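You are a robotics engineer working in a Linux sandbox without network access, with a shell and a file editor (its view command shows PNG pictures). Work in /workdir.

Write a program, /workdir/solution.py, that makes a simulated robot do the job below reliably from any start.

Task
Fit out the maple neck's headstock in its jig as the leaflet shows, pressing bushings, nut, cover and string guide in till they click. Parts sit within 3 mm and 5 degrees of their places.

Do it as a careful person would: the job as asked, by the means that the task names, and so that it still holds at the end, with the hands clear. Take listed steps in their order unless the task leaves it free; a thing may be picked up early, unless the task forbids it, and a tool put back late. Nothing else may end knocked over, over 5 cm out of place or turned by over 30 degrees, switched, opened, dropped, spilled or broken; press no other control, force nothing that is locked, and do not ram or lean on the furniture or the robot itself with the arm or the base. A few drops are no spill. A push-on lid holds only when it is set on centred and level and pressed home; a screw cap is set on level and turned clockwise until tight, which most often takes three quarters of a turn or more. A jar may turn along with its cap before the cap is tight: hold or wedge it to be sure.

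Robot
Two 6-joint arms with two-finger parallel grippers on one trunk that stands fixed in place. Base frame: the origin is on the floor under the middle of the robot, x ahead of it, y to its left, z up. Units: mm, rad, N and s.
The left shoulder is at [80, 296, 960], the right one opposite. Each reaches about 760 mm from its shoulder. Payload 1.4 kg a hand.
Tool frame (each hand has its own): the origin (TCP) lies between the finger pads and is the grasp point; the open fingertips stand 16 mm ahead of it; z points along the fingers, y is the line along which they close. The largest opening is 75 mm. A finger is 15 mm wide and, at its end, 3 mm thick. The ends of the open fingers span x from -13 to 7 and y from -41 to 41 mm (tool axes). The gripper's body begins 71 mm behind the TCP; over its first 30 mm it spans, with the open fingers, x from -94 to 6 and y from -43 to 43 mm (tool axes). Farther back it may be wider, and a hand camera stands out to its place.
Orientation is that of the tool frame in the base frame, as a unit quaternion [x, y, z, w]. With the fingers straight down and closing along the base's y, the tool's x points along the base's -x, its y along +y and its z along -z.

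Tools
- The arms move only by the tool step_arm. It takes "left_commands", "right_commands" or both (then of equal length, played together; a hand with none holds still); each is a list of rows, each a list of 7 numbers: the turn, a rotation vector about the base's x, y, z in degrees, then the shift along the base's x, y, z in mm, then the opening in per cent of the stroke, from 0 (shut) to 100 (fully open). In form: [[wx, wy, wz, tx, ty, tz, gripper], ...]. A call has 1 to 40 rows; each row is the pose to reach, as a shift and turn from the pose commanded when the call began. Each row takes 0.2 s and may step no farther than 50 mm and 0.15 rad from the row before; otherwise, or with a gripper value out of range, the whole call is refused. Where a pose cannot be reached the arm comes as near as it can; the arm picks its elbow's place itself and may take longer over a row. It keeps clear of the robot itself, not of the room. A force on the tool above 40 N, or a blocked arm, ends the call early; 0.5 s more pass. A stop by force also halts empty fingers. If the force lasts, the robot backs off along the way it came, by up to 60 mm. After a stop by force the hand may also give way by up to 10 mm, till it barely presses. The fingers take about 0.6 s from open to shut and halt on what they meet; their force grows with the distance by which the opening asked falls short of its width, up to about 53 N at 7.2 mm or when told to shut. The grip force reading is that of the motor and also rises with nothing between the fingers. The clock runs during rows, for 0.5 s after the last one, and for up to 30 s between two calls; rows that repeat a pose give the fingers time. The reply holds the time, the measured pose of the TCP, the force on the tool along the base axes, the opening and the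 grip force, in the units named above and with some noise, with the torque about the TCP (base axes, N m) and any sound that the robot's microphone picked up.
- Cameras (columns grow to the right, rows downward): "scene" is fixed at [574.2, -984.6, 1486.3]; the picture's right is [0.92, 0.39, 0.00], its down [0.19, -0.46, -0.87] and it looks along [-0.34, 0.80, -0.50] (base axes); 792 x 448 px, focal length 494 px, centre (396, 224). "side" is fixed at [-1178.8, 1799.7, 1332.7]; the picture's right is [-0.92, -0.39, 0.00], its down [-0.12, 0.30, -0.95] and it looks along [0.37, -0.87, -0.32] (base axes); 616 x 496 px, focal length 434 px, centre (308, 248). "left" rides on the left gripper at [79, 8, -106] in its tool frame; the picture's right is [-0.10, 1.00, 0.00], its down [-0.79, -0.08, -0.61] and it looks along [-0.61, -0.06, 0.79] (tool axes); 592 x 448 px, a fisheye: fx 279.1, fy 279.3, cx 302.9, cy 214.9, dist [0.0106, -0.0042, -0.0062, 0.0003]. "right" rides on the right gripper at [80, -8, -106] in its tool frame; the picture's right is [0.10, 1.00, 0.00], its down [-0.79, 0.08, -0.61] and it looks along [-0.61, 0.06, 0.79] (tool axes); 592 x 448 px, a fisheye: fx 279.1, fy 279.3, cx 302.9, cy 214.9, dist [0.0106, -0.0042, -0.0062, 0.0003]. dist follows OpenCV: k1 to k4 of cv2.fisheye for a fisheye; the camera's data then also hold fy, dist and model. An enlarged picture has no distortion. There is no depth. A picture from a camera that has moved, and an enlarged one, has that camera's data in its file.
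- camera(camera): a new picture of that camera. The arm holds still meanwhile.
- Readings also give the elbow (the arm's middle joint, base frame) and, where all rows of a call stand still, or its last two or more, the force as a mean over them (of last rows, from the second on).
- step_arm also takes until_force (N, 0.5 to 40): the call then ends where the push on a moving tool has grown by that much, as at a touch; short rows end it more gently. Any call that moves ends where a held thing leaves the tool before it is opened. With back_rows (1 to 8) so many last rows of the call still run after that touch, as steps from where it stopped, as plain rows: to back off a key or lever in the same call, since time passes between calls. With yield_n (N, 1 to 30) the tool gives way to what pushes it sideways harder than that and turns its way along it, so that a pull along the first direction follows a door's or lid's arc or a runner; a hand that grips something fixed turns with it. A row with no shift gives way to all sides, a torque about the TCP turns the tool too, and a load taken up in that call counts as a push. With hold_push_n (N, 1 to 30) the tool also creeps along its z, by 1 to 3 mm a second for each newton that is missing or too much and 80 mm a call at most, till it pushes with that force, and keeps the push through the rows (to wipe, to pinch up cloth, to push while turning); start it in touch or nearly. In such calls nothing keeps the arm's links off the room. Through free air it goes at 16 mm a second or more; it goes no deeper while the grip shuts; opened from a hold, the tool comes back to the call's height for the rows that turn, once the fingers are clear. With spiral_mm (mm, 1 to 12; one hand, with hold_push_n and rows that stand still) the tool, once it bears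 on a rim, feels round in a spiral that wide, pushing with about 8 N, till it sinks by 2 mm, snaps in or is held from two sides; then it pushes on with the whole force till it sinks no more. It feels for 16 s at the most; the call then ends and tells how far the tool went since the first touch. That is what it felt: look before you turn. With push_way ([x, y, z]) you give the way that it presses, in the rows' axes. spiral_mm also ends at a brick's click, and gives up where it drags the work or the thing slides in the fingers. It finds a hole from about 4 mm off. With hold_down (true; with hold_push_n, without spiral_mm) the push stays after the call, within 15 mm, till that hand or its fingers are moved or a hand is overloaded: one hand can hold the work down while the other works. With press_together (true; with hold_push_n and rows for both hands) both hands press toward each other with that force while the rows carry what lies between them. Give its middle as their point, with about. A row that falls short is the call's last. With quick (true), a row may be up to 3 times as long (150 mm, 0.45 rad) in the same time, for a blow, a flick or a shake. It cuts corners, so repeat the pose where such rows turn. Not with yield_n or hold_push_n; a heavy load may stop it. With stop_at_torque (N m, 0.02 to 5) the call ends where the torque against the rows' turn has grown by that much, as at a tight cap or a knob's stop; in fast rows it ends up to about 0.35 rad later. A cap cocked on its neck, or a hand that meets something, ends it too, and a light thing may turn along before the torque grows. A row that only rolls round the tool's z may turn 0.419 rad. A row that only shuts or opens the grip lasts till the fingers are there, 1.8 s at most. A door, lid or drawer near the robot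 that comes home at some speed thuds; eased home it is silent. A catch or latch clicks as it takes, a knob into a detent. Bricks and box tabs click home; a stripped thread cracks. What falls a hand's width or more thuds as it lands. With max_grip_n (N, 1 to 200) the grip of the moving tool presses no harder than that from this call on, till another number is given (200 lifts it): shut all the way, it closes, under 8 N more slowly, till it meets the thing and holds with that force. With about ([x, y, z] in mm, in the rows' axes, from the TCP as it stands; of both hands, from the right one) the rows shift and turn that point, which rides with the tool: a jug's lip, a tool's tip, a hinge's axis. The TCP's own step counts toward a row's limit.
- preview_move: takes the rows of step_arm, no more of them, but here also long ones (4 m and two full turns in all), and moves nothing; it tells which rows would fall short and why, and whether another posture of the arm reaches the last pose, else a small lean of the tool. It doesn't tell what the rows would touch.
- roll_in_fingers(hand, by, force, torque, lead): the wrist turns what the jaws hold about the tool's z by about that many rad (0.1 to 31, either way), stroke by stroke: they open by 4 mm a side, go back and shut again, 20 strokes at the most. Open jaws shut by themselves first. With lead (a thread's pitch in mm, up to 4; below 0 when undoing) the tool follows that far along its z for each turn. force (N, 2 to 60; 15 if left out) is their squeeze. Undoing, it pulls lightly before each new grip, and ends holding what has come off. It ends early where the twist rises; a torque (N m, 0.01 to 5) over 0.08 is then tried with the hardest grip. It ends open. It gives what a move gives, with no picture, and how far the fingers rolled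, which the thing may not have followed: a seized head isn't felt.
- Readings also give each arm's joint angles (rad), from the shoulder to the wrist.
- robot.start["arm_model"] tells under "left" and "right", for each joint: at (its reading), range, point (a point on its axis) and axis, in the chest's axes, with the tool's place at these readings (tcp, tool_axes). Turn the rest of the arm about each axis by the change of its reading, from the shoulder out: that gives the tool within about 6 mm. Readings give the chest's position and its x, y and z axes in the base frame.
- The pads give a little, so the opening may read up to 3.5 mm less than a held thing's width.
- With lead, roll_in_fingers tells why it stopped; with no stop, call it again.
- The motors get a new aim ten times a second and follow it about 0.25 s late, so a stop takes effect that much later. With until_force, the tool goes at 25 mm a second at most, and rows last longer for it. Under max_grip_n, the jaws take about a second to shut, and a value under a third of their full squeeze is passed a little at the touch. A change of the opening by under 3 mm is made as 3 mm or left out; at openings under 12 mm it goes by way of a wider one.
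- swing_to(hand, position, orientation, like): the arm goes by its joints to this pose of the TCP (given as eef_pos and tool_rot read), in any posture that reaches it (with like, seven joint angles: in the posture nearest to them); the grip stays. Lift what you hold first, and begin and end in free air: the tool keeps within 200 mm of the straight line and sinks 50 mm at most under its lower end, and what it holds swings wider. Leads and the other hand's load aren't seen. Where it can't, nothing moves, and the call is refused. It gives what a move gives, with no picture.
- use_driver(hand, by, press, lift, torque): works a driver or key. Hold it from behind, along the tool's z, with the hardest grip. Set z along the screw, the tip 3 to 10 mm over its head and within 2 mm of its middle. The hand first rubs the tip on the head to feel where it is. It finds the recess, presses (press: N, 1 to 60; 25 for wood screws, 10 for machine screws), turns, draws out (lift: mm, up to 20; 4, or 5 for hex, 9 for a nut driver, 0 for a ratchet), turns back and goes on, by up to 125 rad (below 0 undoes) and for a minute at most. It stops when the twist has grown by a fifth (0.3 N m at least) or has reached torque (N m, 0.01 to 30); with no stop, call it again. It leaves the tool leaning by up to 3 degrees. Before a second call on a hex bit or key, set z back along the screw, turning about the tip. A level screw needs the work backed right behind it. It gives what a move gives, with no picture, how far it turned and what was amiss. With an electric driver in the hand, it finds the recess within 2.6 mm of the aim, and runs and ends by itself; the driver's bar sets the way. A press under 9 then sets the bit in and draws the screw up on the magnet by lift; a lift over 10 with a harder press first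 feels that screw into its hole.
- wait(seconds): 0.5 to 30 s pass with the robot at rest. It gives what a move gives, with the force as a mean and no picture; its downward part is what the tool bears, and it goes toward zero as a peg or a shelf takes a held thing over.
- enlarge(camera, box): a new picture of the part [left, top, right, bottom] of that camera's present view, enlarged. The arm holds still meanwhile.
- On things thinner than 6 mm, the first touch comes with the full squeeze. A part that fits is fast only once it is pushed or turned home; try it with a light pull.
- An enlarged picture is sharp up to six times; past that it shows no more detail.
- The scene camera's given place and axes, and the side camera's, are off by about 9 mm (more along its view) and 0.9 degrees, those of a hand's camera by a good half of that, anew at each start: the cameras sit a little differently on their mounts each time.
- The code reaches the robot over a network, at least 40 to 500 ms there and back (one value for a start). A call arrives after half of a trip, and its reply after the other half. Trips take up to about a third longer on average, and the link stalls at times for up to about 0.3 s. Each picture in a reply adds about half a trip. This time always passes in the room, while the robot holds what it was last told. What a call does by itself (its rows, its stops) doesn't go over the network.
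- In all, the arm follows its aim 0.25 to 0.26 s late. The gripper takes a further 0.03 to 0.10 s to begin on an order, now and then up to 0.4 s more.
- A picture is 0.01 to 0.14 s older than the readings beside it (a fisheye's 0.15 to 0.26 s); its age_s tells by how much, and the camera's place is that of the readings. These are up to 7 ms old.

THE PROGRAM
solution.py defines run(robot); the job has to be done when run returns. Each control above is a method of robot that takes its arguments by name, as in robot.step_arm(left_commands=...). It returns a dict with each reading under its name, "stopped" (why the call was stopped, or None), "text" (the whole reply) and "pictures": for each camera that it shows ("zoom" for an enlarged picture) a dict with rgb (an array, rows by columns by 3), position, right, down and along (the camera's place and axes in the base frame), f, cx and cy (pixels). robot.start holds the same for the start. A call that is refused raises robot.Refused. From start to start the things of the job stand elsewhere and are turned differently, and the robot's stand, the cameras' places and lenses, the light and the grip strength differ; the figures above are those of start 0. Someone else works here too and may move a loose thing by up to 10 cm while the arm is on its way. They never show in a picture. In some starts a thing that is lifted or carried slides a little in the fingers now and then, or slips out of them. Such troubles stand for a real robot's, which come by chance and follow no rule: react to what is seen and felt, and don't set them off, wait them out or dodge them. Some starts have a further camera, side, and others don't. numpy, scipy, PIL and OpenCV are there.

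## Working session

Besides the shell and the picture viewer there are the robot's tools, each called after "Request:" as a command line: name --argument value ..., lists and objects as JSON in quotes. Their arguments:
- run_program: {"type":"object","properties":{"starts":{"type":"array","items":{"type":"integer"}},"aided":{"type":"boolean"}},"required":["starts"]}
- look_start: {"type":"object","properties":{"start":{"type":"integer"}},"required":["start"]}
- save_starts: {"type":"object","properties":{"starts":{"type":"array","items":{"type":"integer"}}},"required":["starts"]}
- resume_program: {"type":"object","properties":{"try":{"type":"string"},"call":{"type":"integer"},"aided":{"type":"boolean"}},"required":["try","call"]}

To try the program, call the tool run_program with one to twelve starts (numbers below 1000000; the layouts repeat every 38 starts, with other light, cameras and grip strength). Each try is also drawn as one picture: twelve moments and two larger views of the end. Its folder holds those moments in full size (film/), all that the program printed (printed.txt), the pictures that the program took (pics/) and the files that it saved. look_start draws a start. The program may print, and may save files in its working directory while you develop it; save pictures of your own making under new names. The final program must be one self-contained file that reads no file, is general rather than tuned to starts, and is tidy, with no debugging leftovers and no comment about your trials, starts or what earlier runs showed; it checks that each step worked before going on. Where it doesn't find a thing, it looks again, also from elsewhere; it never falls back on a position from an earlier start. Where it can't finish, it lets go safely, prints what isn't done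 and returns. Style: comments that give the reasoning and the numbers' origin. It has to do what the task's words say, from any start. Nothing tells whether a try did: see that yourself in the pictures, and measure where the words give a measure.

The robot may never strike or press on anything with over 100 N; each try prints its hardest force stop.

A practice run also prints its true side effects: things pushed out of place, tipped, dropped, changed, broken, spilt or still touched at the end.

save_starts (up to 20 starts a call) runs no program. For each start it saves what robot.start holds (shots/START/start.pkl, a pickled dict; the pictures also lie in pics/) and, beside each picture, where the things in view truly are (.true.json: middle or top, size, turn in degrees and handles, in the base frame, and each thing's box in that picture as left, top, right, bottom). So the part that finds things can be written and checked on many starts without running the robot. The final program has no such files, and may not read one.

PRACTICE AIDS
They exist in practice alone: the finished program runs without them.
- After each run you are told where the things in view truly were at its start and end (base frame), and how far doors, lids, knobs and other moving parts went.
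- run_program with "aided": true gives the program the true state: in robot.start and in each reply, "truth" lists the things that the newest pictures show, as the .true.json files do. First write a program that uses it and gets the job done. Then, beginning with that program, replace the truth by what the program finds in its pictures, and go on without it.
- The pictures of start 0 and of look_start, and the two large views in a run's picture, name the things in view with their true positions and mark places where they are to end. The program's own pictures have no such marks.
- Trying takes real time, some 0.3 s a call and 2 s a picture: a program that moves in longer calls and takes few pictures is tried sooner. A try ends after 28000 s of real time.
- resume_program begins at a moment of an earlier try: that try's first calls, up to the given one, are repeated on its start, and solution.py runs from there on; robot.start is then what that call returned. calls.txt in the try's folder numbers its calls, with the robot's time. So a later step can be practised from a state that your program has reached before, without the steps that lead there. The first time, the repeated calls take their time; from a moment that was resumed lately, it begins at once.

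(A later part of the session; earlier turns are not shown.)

```bash
cd /workdir; wc -l dev/src/*.py; ls dev; cat dev/xres.py; cat dev/x40.py; cat dev/mk.sh; ls -d */ | head -50
```

```text
   105 dev/src/a_geom.py
   170 dev/src/b_shapes.py
   202 dev/src/c_vision.py
   368 dev/src/d_arm.py
   388 dev/src/e_world.py
   218 dev/src/f_job.py
   326 dev/src/g_hands.py
   271 dev/src/h_neck.py
    94 dev/src/i_run.py
  2142 total
a1.py
align.pkl
arm1.py
arm2.py
arm3.py
base.py
ck.json
e1.py
e2.py
ed.py
index.py
kin.py
layouts.py
lib.py
log.py
m2.py
m3.py
meas.py
mis.py
mk.sh
mont.py
ortho.py
q.py
rows.pkl
sfm.py
sfm1.pkl
sfm2.pkl
sfm2.py
sfm3.pkl
sfm3.py
src
src_old1
src_old2
src_old3
src_old4
src_old5
src_old6
stat.py
t.py
t2.py
t3.py
tab.py
x1.py
x10.py
x11.py
x2.py
x3.py
x4.py
x40.py
x5.py
x6.py
x7.py
x8.py
x9.py
xres.py

def resumed(robot):
    import json
    idx=json.load(open('/workdir/dev/ck.json'));s=robot.start
    if 'right_eef_pos' not in s: s=robot.wait(seconds=0.5)
    me=np.r_[s['right_eef_pos'],s['left_eef_pos']]
    path=min(idx,key=lambda p:norm(np.array(idx[p][:6])-me));print('restore',path,norm(np.array(idx[path][:6])-me))
    job=restore(robot,path);job.right.partner,job.left.partner=job.left,job.right
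    return job

def run(robot):
    job=resumed(robot)
    try:
        job.lower_neck()
        checkpoint(job,'3')
    except Failure as f: print('Trouble',f)
#!/bin/sh
# dev build: sources + optional experiment + logging
cd /workdir; cat dev/src/*.py $@ dev/log.py > solution.py; python3 -c "import ast;ast.parse(open('solution.py').read())"; python3 -m pyflakes solution.py 2>/dev/null
dev/
pics/
runs/
shots/
start0/
v/
```

```bash
cd /workdir; cat dev/src/e_world.py
```

```text
# --------------------------------------------------------------------------- things and their grips

TILTS, YAWS = np.arange(-50, 51, 5), np.arange(0, 360, 15)  # the grips that are considered, in degrees
ANY_WAY, EITHER_WAY, ONE_WAY = range(24), (0, 12), (0,)  # as indices into YAWS
DOWN = np.array([0.0, 0.0, -1.0])


def around(point, radius):
    """The corners of an octahedron, to tell a camera which space to take in."""
    return np.asarray(point) + radius * np.vstack([np.eye(3), -np.eye(3)])


def turned(T, point, angles):
    """T turned about the vertical through `point`, by each of the angles (degrees)."""
    return [shift(*point) @ spin(z=angle) @ shift(*-np.asarray(point)) @ T for angle in angles]


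def pinch(height, tips, tilt, yaw, lean=0.0):
    """The tool's pose that pinches the z axis at `height`, with the fingers' lowest edge at `tips`."""
    sine, cosine = np.sin(np.radians(tilt)), np.cos(np.radians(tilt))
    end, back, front = FINGER[0][:3]
    x = (back + front) / 2 + 4 * sine  # a tilted pad holds a flat thing near its lower corner
    z = end - (height - tips - max((front - x) * sine, (back - x) * sine)) / cosine
    return hand_at((0, 0, height), tilt, yaw, lean) @ shift(-x, 0, -z)


@functools.lru_cache(16)
def hand_points(opening):
    """Points on the hand in the tool's frame: fingers, palm, wrist motor and camera."""
    sections = np.array(FINGER)
    points = [*itertools.product((-94, -45, 8), (-48, 0, 48), [-60]), *itertools.product([-130], (-45, 45), [-180]),
              *around((86, 0, -115), 20)]
    for z in (14.3, 7, -2, -12.4, -28, -46.7, -72):
        x0, x1, y0, y1 = (np.interp(-z, -sections[:, 0], column) for column in sections.T[1:])
        points += [(x, side * (opening / 2 + y), z) for x in np.linspace(x0, x1, 4) for y in (y0 - 4, y1) for side in (-1, 1)]
    return np.array(points)


@dataclasses.dataclass(eq=False)
class Kind:
    """A kind of loose part. Heights are in the part's own frame."""

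    name: str
    shape: Shape
    tone: tuple  # its colour and
    size: int  # its breadth, for spotting it from afar
    width: float  # It is pinched where it is this wide,
    height: float  # at this height,
    tips: float  # with the fingers reaching down to here,
    grips: tuple  # and closing at one of these yaws.
    entry: float  # how far it goes into its hole
    over: float  # how far above its seat it first meets something: the hole's rim or the post's tip
    feet: list  # It enters with one of these points of its lower edge first,
    inside: float  # aimed this far inside the hole,
    tip: float  # tipped by so many degrees,
    sunk: float  # and has entered once it is this far down.
    falls: list  # the turns (degrees about x and y) after which it can also lie on level ground
    holds: list  # where it can be pinched then: height, width, and along which axis (None: any across z)
    press: float = None  # the opening of the fingers whose tips can press it home; None if it sits loose
    round: bool = False

    def __post_init__(self):
        self.opening, self.top = self.width + 10, self.shape.points[:, 2].max()
        self.middle = np.array([0, 0, self.height / 2])
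        self.radius = norm(self.shape.points - self.middle).max()
        self.rests = [spin(*turn) @ shift(*-self.middle) for turn in [(0, 0)] + self.falls]
        self.rests = [raised(T, -self.shape.bottom(T)) for T in self.rests]
        self.grasps = np.array([[pinch(self.height, self.tips, tilt, yaw) for yaw in YAWS] for tilt in TILTS])
        self.barred = np.where(np.isin(range(len(YAWS)), self.grips), 0, np.inf)
        self.turns = ANY_WAY if self.round else ONE_WAY

    def yaws(self, T, span=180):
        """The turns about the vertical that are worth trying when looking for it near pose T."""
        return [0] if self.round and abs(T[2, 2]) > 0.99 else sorted(range(-span, span + 1, 10), key=abs)

    def ways(self, foot):
        """The level directions in which `foot` lies from the middle, and in which it slides to the hole's wall."""
        low = unit(np.array(foot) if self.round else np.sign(foot))
        return low, -low if self.over > self.entry else low  # a bore's wall lies outside its post

    def tipped(self, foot, inside, depth, tip):
        """The part's pose over its seat with `foot` so far inside the rim and below it, tipped by `tip` degrees."""
        low, way = self.ways(foot)
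        place = foot - inside * way + (depth - self.over) * DOWN
        return shift(*place) @ spin(*tip * np.cross(low, DOWN)) @ shift(*-np.array(foot))


HEADS = Kind('machine head', HEAD, GOLD, 31, width=5.8, height=30, tips=22.5, grips=ANY_WAY, entry=5, over=5,
             feet=oblong(0, 0, 0, 21.6, 17.6), inside=3.5, tip=8, sunk=3.0, holds=[(30, 5.8, None)],
             falls=[(90, 0), (-90, 0), (102, 0), (-102, 0), (0, -90), (0, -106), (0, 140)])
BUSHINGS = Kind('bushing', BUSHING, GOLD, 31, width=14.2, height=8.5, tips=4.8, grips=ANY_WAY, entry=6.1, over=19.1,
                feet=ring(0, 0, 0, 3.2, 6), inside=1.8, tip=12, sunk=4.0, press=8.5, round=True,
                falls=[(0, 69), (0, 90), (0, 180)], holds=[(8.5, 14.2, None), (1.5, 9.5, None)])
NUTS = Kind('nut', NUT, WHITE, 21, width=6, height=8.5, tips=6, grips=EITHER_WAY, entry=4.8, over=4.8,
            feet=[(0, 3, 0)], inside=2, tip=5, sunk=2.0, press=0,
            falls=[(90, 0), (180, 0)], holds=[(7, 43, 0), (4, 43, 0)])
COVERS = Kind('truss rod cover', COVER, BLACK, 45, width=30, height=9.2, tips=6.8, grips=EITHER_WAY, entry=7.2, over=7.2,
              feet=oblong(0, 0, 0, 8, 16), inside=3, tip=12, sunk=3.2, press=0,
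              falls=[(0, 43), (47, 0), (0, 90), (0, 180)], holds=[(9.2, 30, 1), (9.2, 24, 0), (1.5, 16, 1)])
GUIDES = Kind('string guide', GUIDE, STEEL, 21, width=12, height=15.5, tips=11, grips=ANY_WAY, entry=7.3, over=7.3,
              feet=ring(0, 0, 0, 2, 6), inside=1.6, tip=15, sunk=3.2, press=0, round=True,
              falls=[(0, 74), (0, 90), (0, 180)], holds=[(15.5, 12, None), (3, 4, None)])


class Thing:
    """A shape at pose T. A part also has a kind, and has no pose while it is lost or in a hand."""

    def __init__(self, shape, T=None, kind=None):
        self.shape, self.T, self.kind = shape, T, kind
        self.seat = None  # once it is fitted: its pose in the frame of the jig or the neck
        self.last = self.bound = None  # the place where it got lost, and the seat that it was bound for

    def lose(self, place):
        self.T, self.seat, self.last = None, None, np.array(place)


class Landmark(Thing):
    """A thing that lies level on the bench and whose pose is part of the calibration."""

    def __init__(self, calibration, shape, T):
        self.calibration, self.shape, self.name = calibration, shape, len(calibration.value)
        self.anchor = shift(T[0, 3], T[1, 3], BENCH) @ spin(z=yaw_of(T))
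        calibration.add(self.name, np.zeros(6), (100, 100, 0.4, 0.0005, 0.001, 0.3))

    @property
    def T(self):
        return self.anchor @ nudge(self.calibration.value[self.name])

    def sighted(self, view, fit):
        """Feed a fit to the calibration. Gives how far off it stays, in standard deviations."""
        seen = inv(view.T) @ fit.T
        # What the arm's model leaves out: about 0.3 mm and 1.5 mrad at the fingertips.
        tips = inv(fit.T) @ view.tool
        spread = np.array([six_of(tips @ nudge(row) @ inv(tips)) for row in np.diag([0.3] * 3 + [0.0015] * 3)])
        covariance = np.linalg.inv(fit.info + np.diag([1e-4] * 3 + [1] * 3)) + spread.T @ spread
        return self.calibration.observe([view.arm.side, self.name],
                                        functools.partial(self.miss, view.arm, view.state, seen), covariance)

    def miss(self, arm, state, seen):
        return six_of(inv(arm.camera(state) @ seen) @ self.T)


class Bench:
    """What is known to be where."""

    def __init__(self):
        self.neck = self.jig = self.rack = None
        self.parts = [Thing(kind.shape, kind=kind) for kind in [HEADS] * 6 + [BUSHINGS] * 6 + [NUTS, COVERS, GUIDES]]

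    def all_of(self, kind):
        return [part for part in self.parts if part.kind is kind]

    def things(self, skip=None):
        return [thing for thing in [self.neck, self.jig, self.rack, *self.parts]
                if thing is not None and thing is not skip and thing.T is not None]

    @staticmethod
    def beside(points, T, body):
        """How far the points lie outside the footprint of a body at pose T (below 0: inside)."""
        ways = ring(0, 0, 0, 1, 16) @ spin(z=yaw_of(T))[:3, :3].T
        return (points @ ways.T - (carry(T, body) @ ways.T).max(0)).max(-1)

    def surfaces(self):
        """The broad surfaces of rack, jig and neck: height, pose and body. Pins and leaflet bear nothing."""
        return [(carry(thing.T, body)[:, 2].max(), thing.T, body) for thing in self.things() if thing not in self.parts
                for body in thing.shape.bulk if 10 < np.ptp(body[:, 0]) < 100]

    def ground(self, places):
        """The height of the topmost surface at the place(s)."""
        return np.max([np.where(self.beside(places, T, body) < 0, height, BENCH) for height, T, body in self.surfaces()], 0)

    def is_ground(self, level, place, within):
        return np.any(np.abs(self.ground(np.vstack([place, ring(*place, within, 8)])) - level) < 1)

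    def clearance(self, points, skip=None):
        """How clear the points are of everything: 1 stands for 6 mm beside a thing or 3 mm above it."""
        clear = (points[..., 2] - BENCH) / 3
        middle = points.reshape(-1, 3).mean(0)
        for thing in self.things(skip):
            for body in thing.shape.bulk:
                if self.beside(middle, thing.T, body) < 300:
                    above = (points[..., 2] - carry(thing.T, body)[:, 2].max()) / 3
                    low = above < 1
                    clear[low] = np.minimum(clear[low], np.maximum(above[low], self.beside(points[low], thing.T, body) / 6))
        return clear

    def mask(self, view, skip=None):
        """Rule out what the hand and the known parts (but one) hide in a view."""
        hide_fingers(view)
        for part in self.parts:
            if part is not skip and part.T is not None and norm(part.T[:3, 3] - view.T[:3, 3]) < 700:
                view.cover(part.shape, part.T, 1.0, self.ground(part.T[:3, 3]))
        return view

    def free_spots(self):
        """Places on the bare bench, between its front edge and the jig, where a part can be set down."""
        spots = carry(self.jig.T, list(itertools.product(range(-215, -80, 25), range(-130, 400, 25), [0])))
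        room = np.min([self.beside(spots, thing.T, body) for thing in self.things() for body in thing.shape.bulk], 0)
        return spots[room > min(50, room.max() - 5)]


def locate(shape, view, T, point, reach, swing, heights=(0,)):
    """Find a flat landmark near pose T: within `reach` mm at `point`, and `swing` degrees."""
    guesses = []
    for height in heights:
        poses = turned(raised(T, height), point, np.linspace(-swing, swing, 2 * int(swing / 1.5) + 1))
        guesses.append(search(shape, view, poses, reach, 1.5 if reach > 30 else 1.0))
    fits = [Fit(shape, [view], guess, (10, 10, 10, 0.06, 0.06, 0.06), 3.5 if len(heights) > 1 else 2.0, frame=shift(*point))
            for guess, _ in sorted(guesses, key=lambda guess: -guess[1])[:2]]
    return max(fits, key=lambda fit: fit.support)


def recognise(kind, view, poses, reach, floor):
    """The fit of a part that lies within `reach` mm of one of the poses, as high up as they do."""
    shape = kind.shape
    guess, _ = search(shape, view, poses, reach, 0.6, floor)
    yaw = 0.1 if len(kind.yaws(guess)) > 1 else 0.001
    T = Fit(shape, [view], guess, (3, 3, 1, 0.1, 0.1, yaw), 2.0, floor, frame=shift(*guess[:3, 3])).T
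    # One picture tells the direction of a part well and its distance badly, so it is slid along
    # the line of sight till it rests on its ground. A lean of under 5 degrees is taken for noise.
    turn, middle = gap(guess, T)[3:], carry(T, kind.middle)
    leaning = norm(turn[:2]) > 0.09
    if not leaning:
        T = pose(turn=turn * (0, 0, 1)) @ guess
        T = shift(*middle - carry(T, kind.middle)) @ T
    ray = middle - view.T[:3, 3]
    T = shift(*ray * (shape.bottom(guess) - shape.bottom(T)) / ray[2]) @ T
    lean = 0.05 if leaning else 0.003
    return Fit(shape, [view], T, (2, 2, 0.1, lean, lean, yaw), 1.0, floor, frame=shift(*T[:3, 3]))


def guesses(bench, kind, view, place, reach, rests):
    """Fits of a part near the line of sight through `place`: in each of these rests, on each ground there."""
    eye, fits = view.T[:3, 3], []
    for level in {BENCH} | {round(height) for height, _, _ in bench.surfaces()}:
        spot = eye + (place - eye) * (level + 6 - eye[2]) / (place[2] - eye[2])
        for rest in rests if bench.is_ground(level, spot, 0.7 * reach) else []:
            fit = recognise(kind, view, turned(shift(*spot[:2], level) @ rest, spot, kind.yaws(rest)), reach, level + 0.7)
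            if fit.count > 40 and bench.is_ground(level, carry(fit.T, kind.middle), 4):
                fits.append(fit)
    return sorted(fits, key=lambda fit: -fit.merit)


def vantage(arm, point, back, tilt=5, yaw=0):
    """A pose in reach, as near as can be to the one asked, that shows the point clear of the fingers."""
    grid = np.array(list(itertools.product(range(-20, 55, 5), range(-90, 91, 10), (-40, 0, 50, 100))))
    aside = shift(0.325 * (106 + back) - 79, 0, -back)  # the point lies 18 degrees off the fingers' direction
    inward = unit((arm.pivots[0] - point) * (1, 1, 0))
    poses = np.array([hand_at(point + short * inward, *angles) @ aside for *angles, short in grid])
    cost = np.where(arm.room(poses) > 0.15, np.abs(grid - (tilt, yaw, 0)) @ (1, 0.3, 1), np.inf)
    if np.isinf(cost.min()):
        raise Failure(f'the {arm.side} arm cannot look at {np.round(point)}')
    return poses[cost.argmin()]


# --------------------------------------------------------------------------- choosing grips

CRUISE = BENCH + 72  # the tallest things in the way are the posts in the jig, 56 mm high


ROOMY = 19  # mm; the fingers open so much wider than what they take, as a landing hand swings by up to 6 mm
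Move = collections.namedtuple('Move', 'cost arm grasp width goal last')  # last: the goal is the seat


def awkwardness(bench, arm, part, tools, height, opening=None):
    """How near each tool pose is to the arm's stops and to things other than the part; inf if it won't do."""
    room = np.minimum(arm.room(tools), arm.room(raised(tools, max(0, CRUISE - height) + 10)))
    clear = np.zeros(room.shape)
    if room.max() > 0.04:
        reached, points = tools[room > 0.04], hand_points(opening or part.kind.opening)
        points = points @ np.swapaxes(reached[:, :3, :3], 1, 2) + reached[:, None, :3, 3]
        clear[room > 0.04] = bench.clearance(points, part).min(1)
    return np.where(clear > 0.15, 3 * np.maximum(0, 1 - room / 0.25) ** 2 + 3 * np.maximum(0, 1 - clear) ** 2, np.inf)


def grip_costs(bench, arm, part, T, spare=ROOMY):
    """For each of the kind's grips, how bad it is with the part at T and the fingers open by `spare` mm."""
    tools = T @ part.kind.grasps
    tilt = np.degrees(np.arcsin(-tools[..., 2, 0]))  # a level camera judges distance badly
    lean = np.degrees(np.arcsin(tools[..., 2, 1]))
    facing = np.cross(tools[..., :3, 1], (0, 0, 1))[..., :2] @ unit(T[:2, 3] - arm.pivots[0, :2])  # 1: straight out
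    cost = awkwardness(bench, arm, part, tools, T[2, 3], part.kind.width + spare)
    cost += ((tilt - 5) / 40) ** 2 + (lean / 25) ** 2 + 0.15 * (1 - facing)
    return np.where(tools[..., 2, 2] < -0.5, cost, np.inf)


def entry_costs(bench, arm, part, seat, grasps):
    """For each of the kind's feet and each grasp, how awkward the tipped entry is."""
    kind = part.kind
    return np.array([awkwardness(bench, arm, part, seat @ kind.tipped(foot, kind.inside, 0, kind.tip) @ grasps, seat[2, 3])
                     for foot in kind.feet])


def seat_costs(bench, arm, part, seat):
    """For each of the kind's grips, how bad it is for bringing the part into its seat."""
    kind = part.kind
    upright = grip_costs(bench, arm, part, raised(seat, 3 + max(0, kind.entry - kind.tips)), 10)
    return upright + 0.5 * entry_costs(bench, arm, part, seat, kind.grasps).min(0) + kind.barred


def match(take, put, turns):
    """The cheapest grip that serves at both ends of a move: its cost, the part's turn, its index."""
    total = take + np.array([np.roll(put, -turn, 1) for turn in turns])
    turn, *index = np.unravel_index(total.argmin(), total.shape)
    return total.min(), turns[turn], tuple(index)


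def handover_spots(bench, arms, part):
    """Free spots on the bench, the handiest for all these arms first. An arm is most at ease 380 mm out."""
    spots = bench.free_spots()
    reach = np.max([np.abs(norm(spots[:, :2] - arm.pivots[0, :2]) - 380) for arm in arms], 0)
    return spots[np.argsort(reach + 0.1 * norm(spots - part.T[:3, 3]))]


def standing_moves(bench, arms, part, seat, end):
    """The moves that take a standing part toward its seat.

    Only the first arm reaches the seats, at the costs `end`. A part that it can't bring there in one go is first
    set down on the bench, by either arm, where and how it suits.
    """
    kind, first = part.kind, arms[0]
    take = {arm: grip_costs(bench, arm, part, part.T) + kind.barred for arm in arms}
    cost, turn, index = match(take[first], end, kind.turns)
    yield Move(cost, first, kind.grasps[index], kind.width, seat @ spin(z=YAWS[turn]), True)
    detour = 1.2 if kind is not COVERS else 2.5  # the cost of handling it twice; the cover tips over easily
    if cost > detour + end.min() and kind is not GUIDES:  # the guide doesn't stand on its pin
        for arm in (arm for arm in arms if take[arm].min() < np.inf):
            for spot in handover_spots(bench, (first, arm), part)[:6:3]:
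                there = {a: grip_costs(bench, a, part, shift(*spot)) for a in {first, arm}}
                for turn in ANY_WAY:
                    onward = match(np.roll(there[first], -turn, 1) + kind.barred, end, kind.turns)[0]
                    cost, _, index = match(take[arm], there[arm], [turn])
                    goal = shift(*spot) @ spin(z=YAWS[turn])
                    yield Move(cost + onward + detour, arm, kind.grasps[index], kind.width, goal, False)


def fallen_grasps(part, height, width, axis):
    """The grasps that pinch a fallen part along a level line, at one of its kind's holds."""
    T, shape = part.T, part.shape
    point = carry(T, (0, 0, height))
    line = unit(np.cross(T[:3, 2], DOWN) + (0, 0.02, 0)) if axis is None else T[:3, axis]
    yaw, dip = np.degrees(np.arctan2(line[1], line[0])), min(4, point[2] - shape.bottom(T) - 1.2)
    grasps = [inv(T) @ shift(*point) @ pinch(0, -dip, tilt, yaw + side) for tilt in TILTS for side in (-90, 90)]
    return np.array([grasp for grasp in grasps
                     if abs(line[2]) < 0.25 and not shape.holds_any(carry(grasp, hand_points(width + 10)))])


def righting_moves(bench, arms, part, seat):
    """The moves for a part that has fallen over: it is taken with the hand tilted one way, and put down tilted the other.

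    That turns it by some 80 degrees at most. Let go of within 12 degrees of upright, it stands.
    Otherwise it falls again, but onto a better side or in a handier place.
    """
    kind = part.kind
    for arm, (height, width, axis) in itertools.product(arms, kind.holds):
        grasps = fallen_grasps(part, height, width, axis)
        take = awkwardness(bench, arm, part, part.T @ grasps, part.T[2, 3], width + ROOMY) if len(grasps) else [np.inf]
        if np.isinf(np.min(take)):
            continue
        grasps, take = grasps[take < np.inf], take[take < np.inf] + 0.5 * (width != kind.width)
        spot = handover_spots(bench, (arms[0], arm), part)[0]
        out = unit(spot[:2] - arms[0].pivots[0, :2])
        bearing = np.degrees(np.arctan2(*(spot - arm.pivots[0])[1::-1]))
        hands = np.array([hand_at(spot, tilt, bearing + yaw) for tilt in TILTS for yaw in (0, -60, 60)])
        goals = hands[:, None] @ np.linalg.inv(grasps)
        goals[..., 2, 3] += spot[2] - part.shape.bottom(goals)
        lean, top = np.degrees(np.arccos(np.clip(goals[..., 2, 2], -1, 1))), goals[..., :2, 2] @ out
        if kind is GUIDES:  # it doesn't stand. With its top pointing outward, it can be taken straight to its hole.
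            rest = 10 + np.abs(lean - 80) / 10 - 2 * top
        else:
            rest = np.where(lean < 12, lean / 10, 8 + lean / 20)
        cost = take + rest + awkwardness(bench, arm, part, goals @ grasps, spot[2], width + 10)
        index = np.unravel_index(cost.argmin(), cost.shape)
        yield Move(cost[index], arm, grasps[index[1]], width, goals[index], False)
        if kind is GUIDES and arm is arms[0] and width == kind.width:
            goals = np.array([seat @ spin(z=yaw) for yaw in YAWS])
            cost = take + awkwardness(bench, arm, part, raised(goals, 3)[:, None] @ grasps, seat[2, 3])
            cost += 0.5 * np.array([entry_costs(bench, arm, part, goal, grasps).min(0) for goal in goals])
            index = np.unravel_index(cost.argmin(), cost.shape)
            yield Move(cost[index], arm, grasps[index[1]], width, goals[index[0]], True)


def next_move(bench, arms, part, seat, end):
    """The best next move toward its seat for a loose part; one of infinite cost if there is none."""
    standing = lean_of(part.T) < 25
    moves = standing_moves(bench, arms, part, seat, end) if standing else righting_moves(bench, arms, part, seat)
    return min(moves, key=lambda move: move.cost, default=Move(np.inf, *[None] * 5))
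```

```bash
cd /workdir; cat dev/src/f_job.py
```

```text
# --------------------------------------------------------------------------- finding things

class Eyes:
    """Calibrates the arms and keeps the picture of the bench up to date."""

    # Views (tilt, yaw, distance) that differ enough to tell an arm's errors apart.
    ROUND = ((25, -40, 90), (0, 50, 80), (30, 0, 70), (15, 80, 80), (10, -80, 80))

    def __init__(self, robot):
        self.calibration, self.bench = Calibration(), Bench()
        self.arms = self.right, self.left = [Arm(robot, side, self.calibration) for side in ('right', 'left')]
        self.right.partner, self.left.partner = self.left, self.right
        self.busy = []  # the arms that are out over the bench

    @staticmethod
    def rest_pose(arm):
        return hand_at((300, np.sign(arm.pivots[0, 1]) * 400, 950))

    def park(self, keep=None):
        for arm in self.busy:
            if arm is not keep:
                arm.travel(self.rest_pose(arm), CRUISE + 18)
        self.busy = [keep] if keep else []

    def go(self, arm, goal, hang=18.0):
        """Take the hand to a pose, over everything on the bench; `hang` mm hang below its TCP."""
        self.park(arm)
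        arm.travel(goal, CRUISE + hang)

    def find(self, arm, shape, guess, point, reach, swing):
        """Make a landmark of the shape, whose `point` is within about `reach` mm of where `guess` puts it."""
        for aside in ((0, 0), (0, 90), (-60, -90), (80, 0), (60, 180), (60, -180)):
            T = shift(*aside) @ guess
            self.go(arm, vantage(arm, carry(T, point), 200, 10))
            view = self.bench.mask(hide_fingers(arm.look(), 8))
            T, _ = search(shape, view, turned(T, carry(T, point), np.arange(-swing, swing + 1, 1.5)), reach, 2.0)
            place = carry(T, point)
            try:
                self.go(arm, vantage(arm, place, 150))
            except Failure:
                continue
            view = self.bench.mask(hide_fingers(arm.look(around(place, 120)), 8))
            fit = locate(shape, view, T, place, 40, 6, range(-24, 25, 8))
            print('find', s6(fit.T), fit.support, fit.count)  # DEV
            if fit.support > 0.68 and fit.count > 100:
                landmark = Landmark(self.calibration, shape, fit.T)
                landmark.sighted(view, fit)
                return landmark
        raise Failure('a thing that the job needs is not to be found')

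    def sight(self, arm, landmark, point, tilt, yaw, back, shape=None, doubt=15):
        """Improve the calibration by one more view of a landmark, which may seem `doubt` mm off."""
        place = carry(landmark.T, point)
        self.go(arm, vantage(arm, place, back, tilt, yaw))
        view = self.bench.mask(hide_fingers(arm.look(around(place, 65 + doubt)), 8))
        fit = locate(shape or landmark.shape, view, landmark.T, place, doubt, 3 if doubt < 30 else 6,
                     (0,) if doubt < 30 else range(-24, 25, 8))
        good = fit.support > 0.68 and fit.count > 60
        off = carry(fit.T, point) - place  # DEV
        chi = landmark.sighted(view, fit) if good else -1
        print('sight', arm.side, point, tilt, yaw, off, '%.2f %d chi %.1f' % (fit.support, fit.count, chi))  # DEV
        return good and chi < 10

    def study_neck(self, arm, places):
        """Sight the neck from all round, at these places along it. False if it has gone from its place."""
        missed = 0
        for view, y in zip(itertools.cycle(self.ROUND), places):
            seen = self.sight(arm, self.bench.neck, (0, y, HEADSTOCK if y < NUT_END else FRETBOARD), *view)
            missed = 0 if seen else missed + 1
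            if missed == 2:
                return False
        return True

    def find_neck(self, guess, swing):
        for _ in range(3):
            self.bench.neck = self.find(self.right, NECK, guess, (0, 20, HEADSTOCK), 220, swing)
            if self.study_neck(self.right, (20, 20, 80, 100, 20, 260)):
                return
            guess, swing = self.bench.neck.T, 30
        raise Failure('the neck is not made out')

    def calibrate(self):
        bench, right, left = self.bench, self.right, self.left
        for arm in self.arms:
            arm.swing(arm.angles(self.rest_pose(arm)))
        # The headstock lies in front of the right arm, the jig some 200 mm behind it.
        self.find_neck(shift(350, -250, BENCH), 12)
        bench.jig = self.find(right, JIG, shift(*carry(bench.neck.T, (200, 0, 0))), (0, 0, PLATE), 180, 6)
        for view in ((35, -35, 80), (30, 40, 80), (30, 0, 50), (10, 0, 70)):
            self.sight(right, bench.jig, (0, 0, PLATE), *view)
        self.sight_fingers(right, (-130, 0, 0))
        for _ in range(3):
            if (any(self.sight(left, bench.neck, (0, y, FRETBOARD), 5, 0, 150, doubt=45) for y in (500, 460))
                    and self.study_neck(left, (500, 480, 430, 400, 480, 260))):
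                break
            self.find_neck(bench.neck.T, 30)
        else:
            raise Failure("the left camera does not make out the neck")
        self.sight_fingers(left, (-160, 400, 0))
        for view in ((15, 0, 90), (30, -30, 80)):
            self.sight(left, bench.jig, (0, 538, 42), *view, shape=CRADLE)
        bench.rack = Landmark(self.calibration, RACK, bench.jig.T @ RACK_BY_JIG)
        if not any([self.sight(left, bench.rack, (0, y, RACK_TOP), 5, 0, 110, doubt=6) for y in (210, -55)]):
            bench.rack = self.find(left, RACK, bench.rack.T, (0, 80, RACK_TOP), 120, 6)

    def sight_fingers(self, arm, place):
        """Sight the fingertips against the bench, near a place given in the jig's frame."""
        for step in range(5):
            self.go(arm, hand_at(raised(self.bench.jig.T @ shift(*place), 130)[:3, 3] + (-25 * step, 30 * step, 0), 5))
            fit = arm.sight_fingers()
            print('fingers', s6(fit.T), fit.support)  # DEV
            if fit.support > 0.6:
                return
        raise Failure(f'the {arm.side} camera does not make out its fingers')

    def examine(self, arm, part, poses, reach):
        """Look for the part within `reach` mm of the poses. If it is there, it gets its new pose."""
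        kind, place = part.kind, carry(poses[0], part.kind.middle)
        view = self.bench.mask(arm.look(around(place, kind.radius + reach)), part)
        return self.read(view, part, poses, reach)

    def read(self, view, part, poses, reach):
        floor = min(self.bench.ground(carry(poses[0], part.kind.middle)), part.shape.bottom(poses[0]) + part.kind.entry + 1)
        fit = recognise(part.kind, view, poses, reach, floor + 0.7)
        print('   see', part.kind.name, s6(fit.T), '%.2f %d' % (fit.support, fit.count))  # DEV
        if fit.support > 0.6 and fit.count > 40:
            part.T = fit.T
            return True
        return False

    def lost(self, kind):
        return [part for part in self.bench.all_of(kind) if part.T is None]

    def inspect(self, arm, part, place):
        """Look closely at a doubtful find from two sides. A part shows at one pose in both views; a pattern doesn't."""
        kind, views, pairs = part.kind, [], []
        for yaw in (-45, 45):
            self.go(arm, vantage(arm, place, 80, 5, yaw))
            views.append(self.bench.mask(arm.look(around(place, kind.radius + 14))))
        for view, other in itertools.permutations(views):
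            for fit in guesses(self.bench, kind, view, place, 14, kind.rests)[:3]:
                pairs.append((fit, recognise(kind, other, [fit.T], 3, kind.shape.bottom(fit.T) + 0.7)))
        for pair in sorted(pairs, key=lambda pair: -pair[0].merit - pair[1].merit)[:1]:
            print('   inspect', kind.name, s6(pair[0].T), s6(pair[1].T), 'lean %.0f' % lean_of(pair[0].T), '%.2f %.2f' % (pair[0].support, pair[1].support))  # DEV
            if min(fit.support for fit in pair) > 0.55 and sum(fit.support for fit in pair) > 1.3:
                part.T = pair[0].T

    def scan(self, arm, centre, kind, duds, tiles):
        """From high up, zoom in on the `tiles` and on each spot near `centre` that has the kind's colour.

        `duds` are the places that have been tried in vain.
        """
        bench, hints = self.bench, []
        self.go(arm, vantage(arm, centre, 220))
        places = spots(bench.mask(arm.look()), centre + (0, 0, 12), 240, kind.tone, kind.size)[:10]
        print('scan', arm.side, centre, len(places))  # DEV
        for count, place in enumerate([*tiles, *places]):
            known = any(norm(part.T[:2, 3] - place[:2]) < 22 for part in bench.parts if part.T is not None)
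            if len(self.lost(kind)) <= sum(hint.support > 0.85 for hint in hints):
                break
            if count >= len(tiles) and (known or sum(norm(dud - place) < 15 for dud in duds) > 1):
                continue
            view = bench.mask(arm.look(around(place, kind.radius + 20)))
            fits = guesses(bench, kind, view, place, 20, kind.rests[:1])
            if fits and fits[0].support > 0.75 and fits[0].T[2, 3] < BENCH + 2 and kind in (HEADS, BUSHINGS):
                self.lost(kind)[0].T = fits[0].T  # standing on the bare bench, these can't be mistaken
                print('   see', kind.name, s6(fits[0].T), '%.2f %d' % (fits[0].support, fits[0].count))  # DEV
                continue
            fits += guesses(bench, kind, view, place, 20, kind.rests[1:])
            hints += sorted((fit for fit in fits if fit.support > 0.5), key=lambda fit: -fit.merit)[:1]
            print('   hint', place, [(carry(f.T, kind.middle).round().tolist(), round(lean_of(f.T)), round(float(f.support), 2)) for f in sorted(fits, key=lambda f: -f.merit)[:2]])  # DEV
            duds.append(place)
        tried = []
        for hint in sorted(hints, key=lambda hint: -hint.support):
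            place = carry(hint.T, kind.middle)
            if self.lost(kind) and len(tried) < 4 and all(norm(place - other) > 10 for other in tried):
                tried.append(place)
                with contextlib.suppress(Failure):  # it may be out of reach
                    self.inspect(arm, self.lost(kind)[0], place)

    def hunt(self, kind, near, closely=False):
        """Search the bench for the lost parts of a kind, beginning near a place and in the strip before the jig.

        Gold hardly stands out on maple, so the first 55 mm round that place can be searched closely, tile by tile.
        """
        strips = [carry(self.bench.jig.T, [(x, y, 0) for y in (-60, 140, 340, 540)]) for x in (-100, -210, 10)]
        tiles = np.vstack([near, ring(*near, 35, 6)])[:7 * closely]
        tiles[:, 2] = self.bench.ground(tiles) + 6
        duds = []
        for centre in [near, *(centre for strip in strips for centre in strip[np.argsort(norm(strip - near))])]:
            if self.lost(kind):
                arm = min(self.arms, key=lambda arm: norm(centre - arm.pivots[0]))
                self.scan(arm, np.r_[centre[:2], BENCH], kind, duds, tiles)
                tiles = []

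    def seek(self, kind):
        """Look for the parts of a kind that have just got lost."""
        for part in self.lost(kind):
            if part.last is not None:
                if part.bound is not None and norm((part.last - part.bound[:3, 3])[:2]) < 60:  # it may well stand in its seat
                    self.go(self.right, vantage(self.right, part.bound[:3, 3], 70))
                    self.examine(self.right, part, [raised(part.bound, 0 if kind.press is None else 2)], 6)
                self.hunt(kind, part.last, closely=True)
                part.last = None

    def survey(self):
        """Find all the parts: those of the rack at their places there, the machine heads on the bench."""
        bench, left = self.bench, self.left
        places = [(NUTS, -78, RACK_TOP), (GUIDES, -42, 4), (COVERS, 0, 8)] + [(BUSHINGS, y, RACK_TOP) for _, y in PINS]
        for first in range(0, len(places), 3):
            self.go(left, vantage(left, carry(bench.rack.T, (0, places[first + 1][1], RACK_TOP)), 90))
            for kind, y, z in places[first:first + 3]:
                T = bench.rack.T @ shift(0, y, z)
                self.examine(left, self.lost(kind)[0], turned(T, T[:3, 3], kind.yaws(T, 10)), 18)
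        self.hunt(HEADS, carry(bench.jig.T, (-100, 40, 0)))
        for kind, y, _ in places[:4]:
            self.hunt(kind, carry(bench.rack.T, (0, y, 0)))
```

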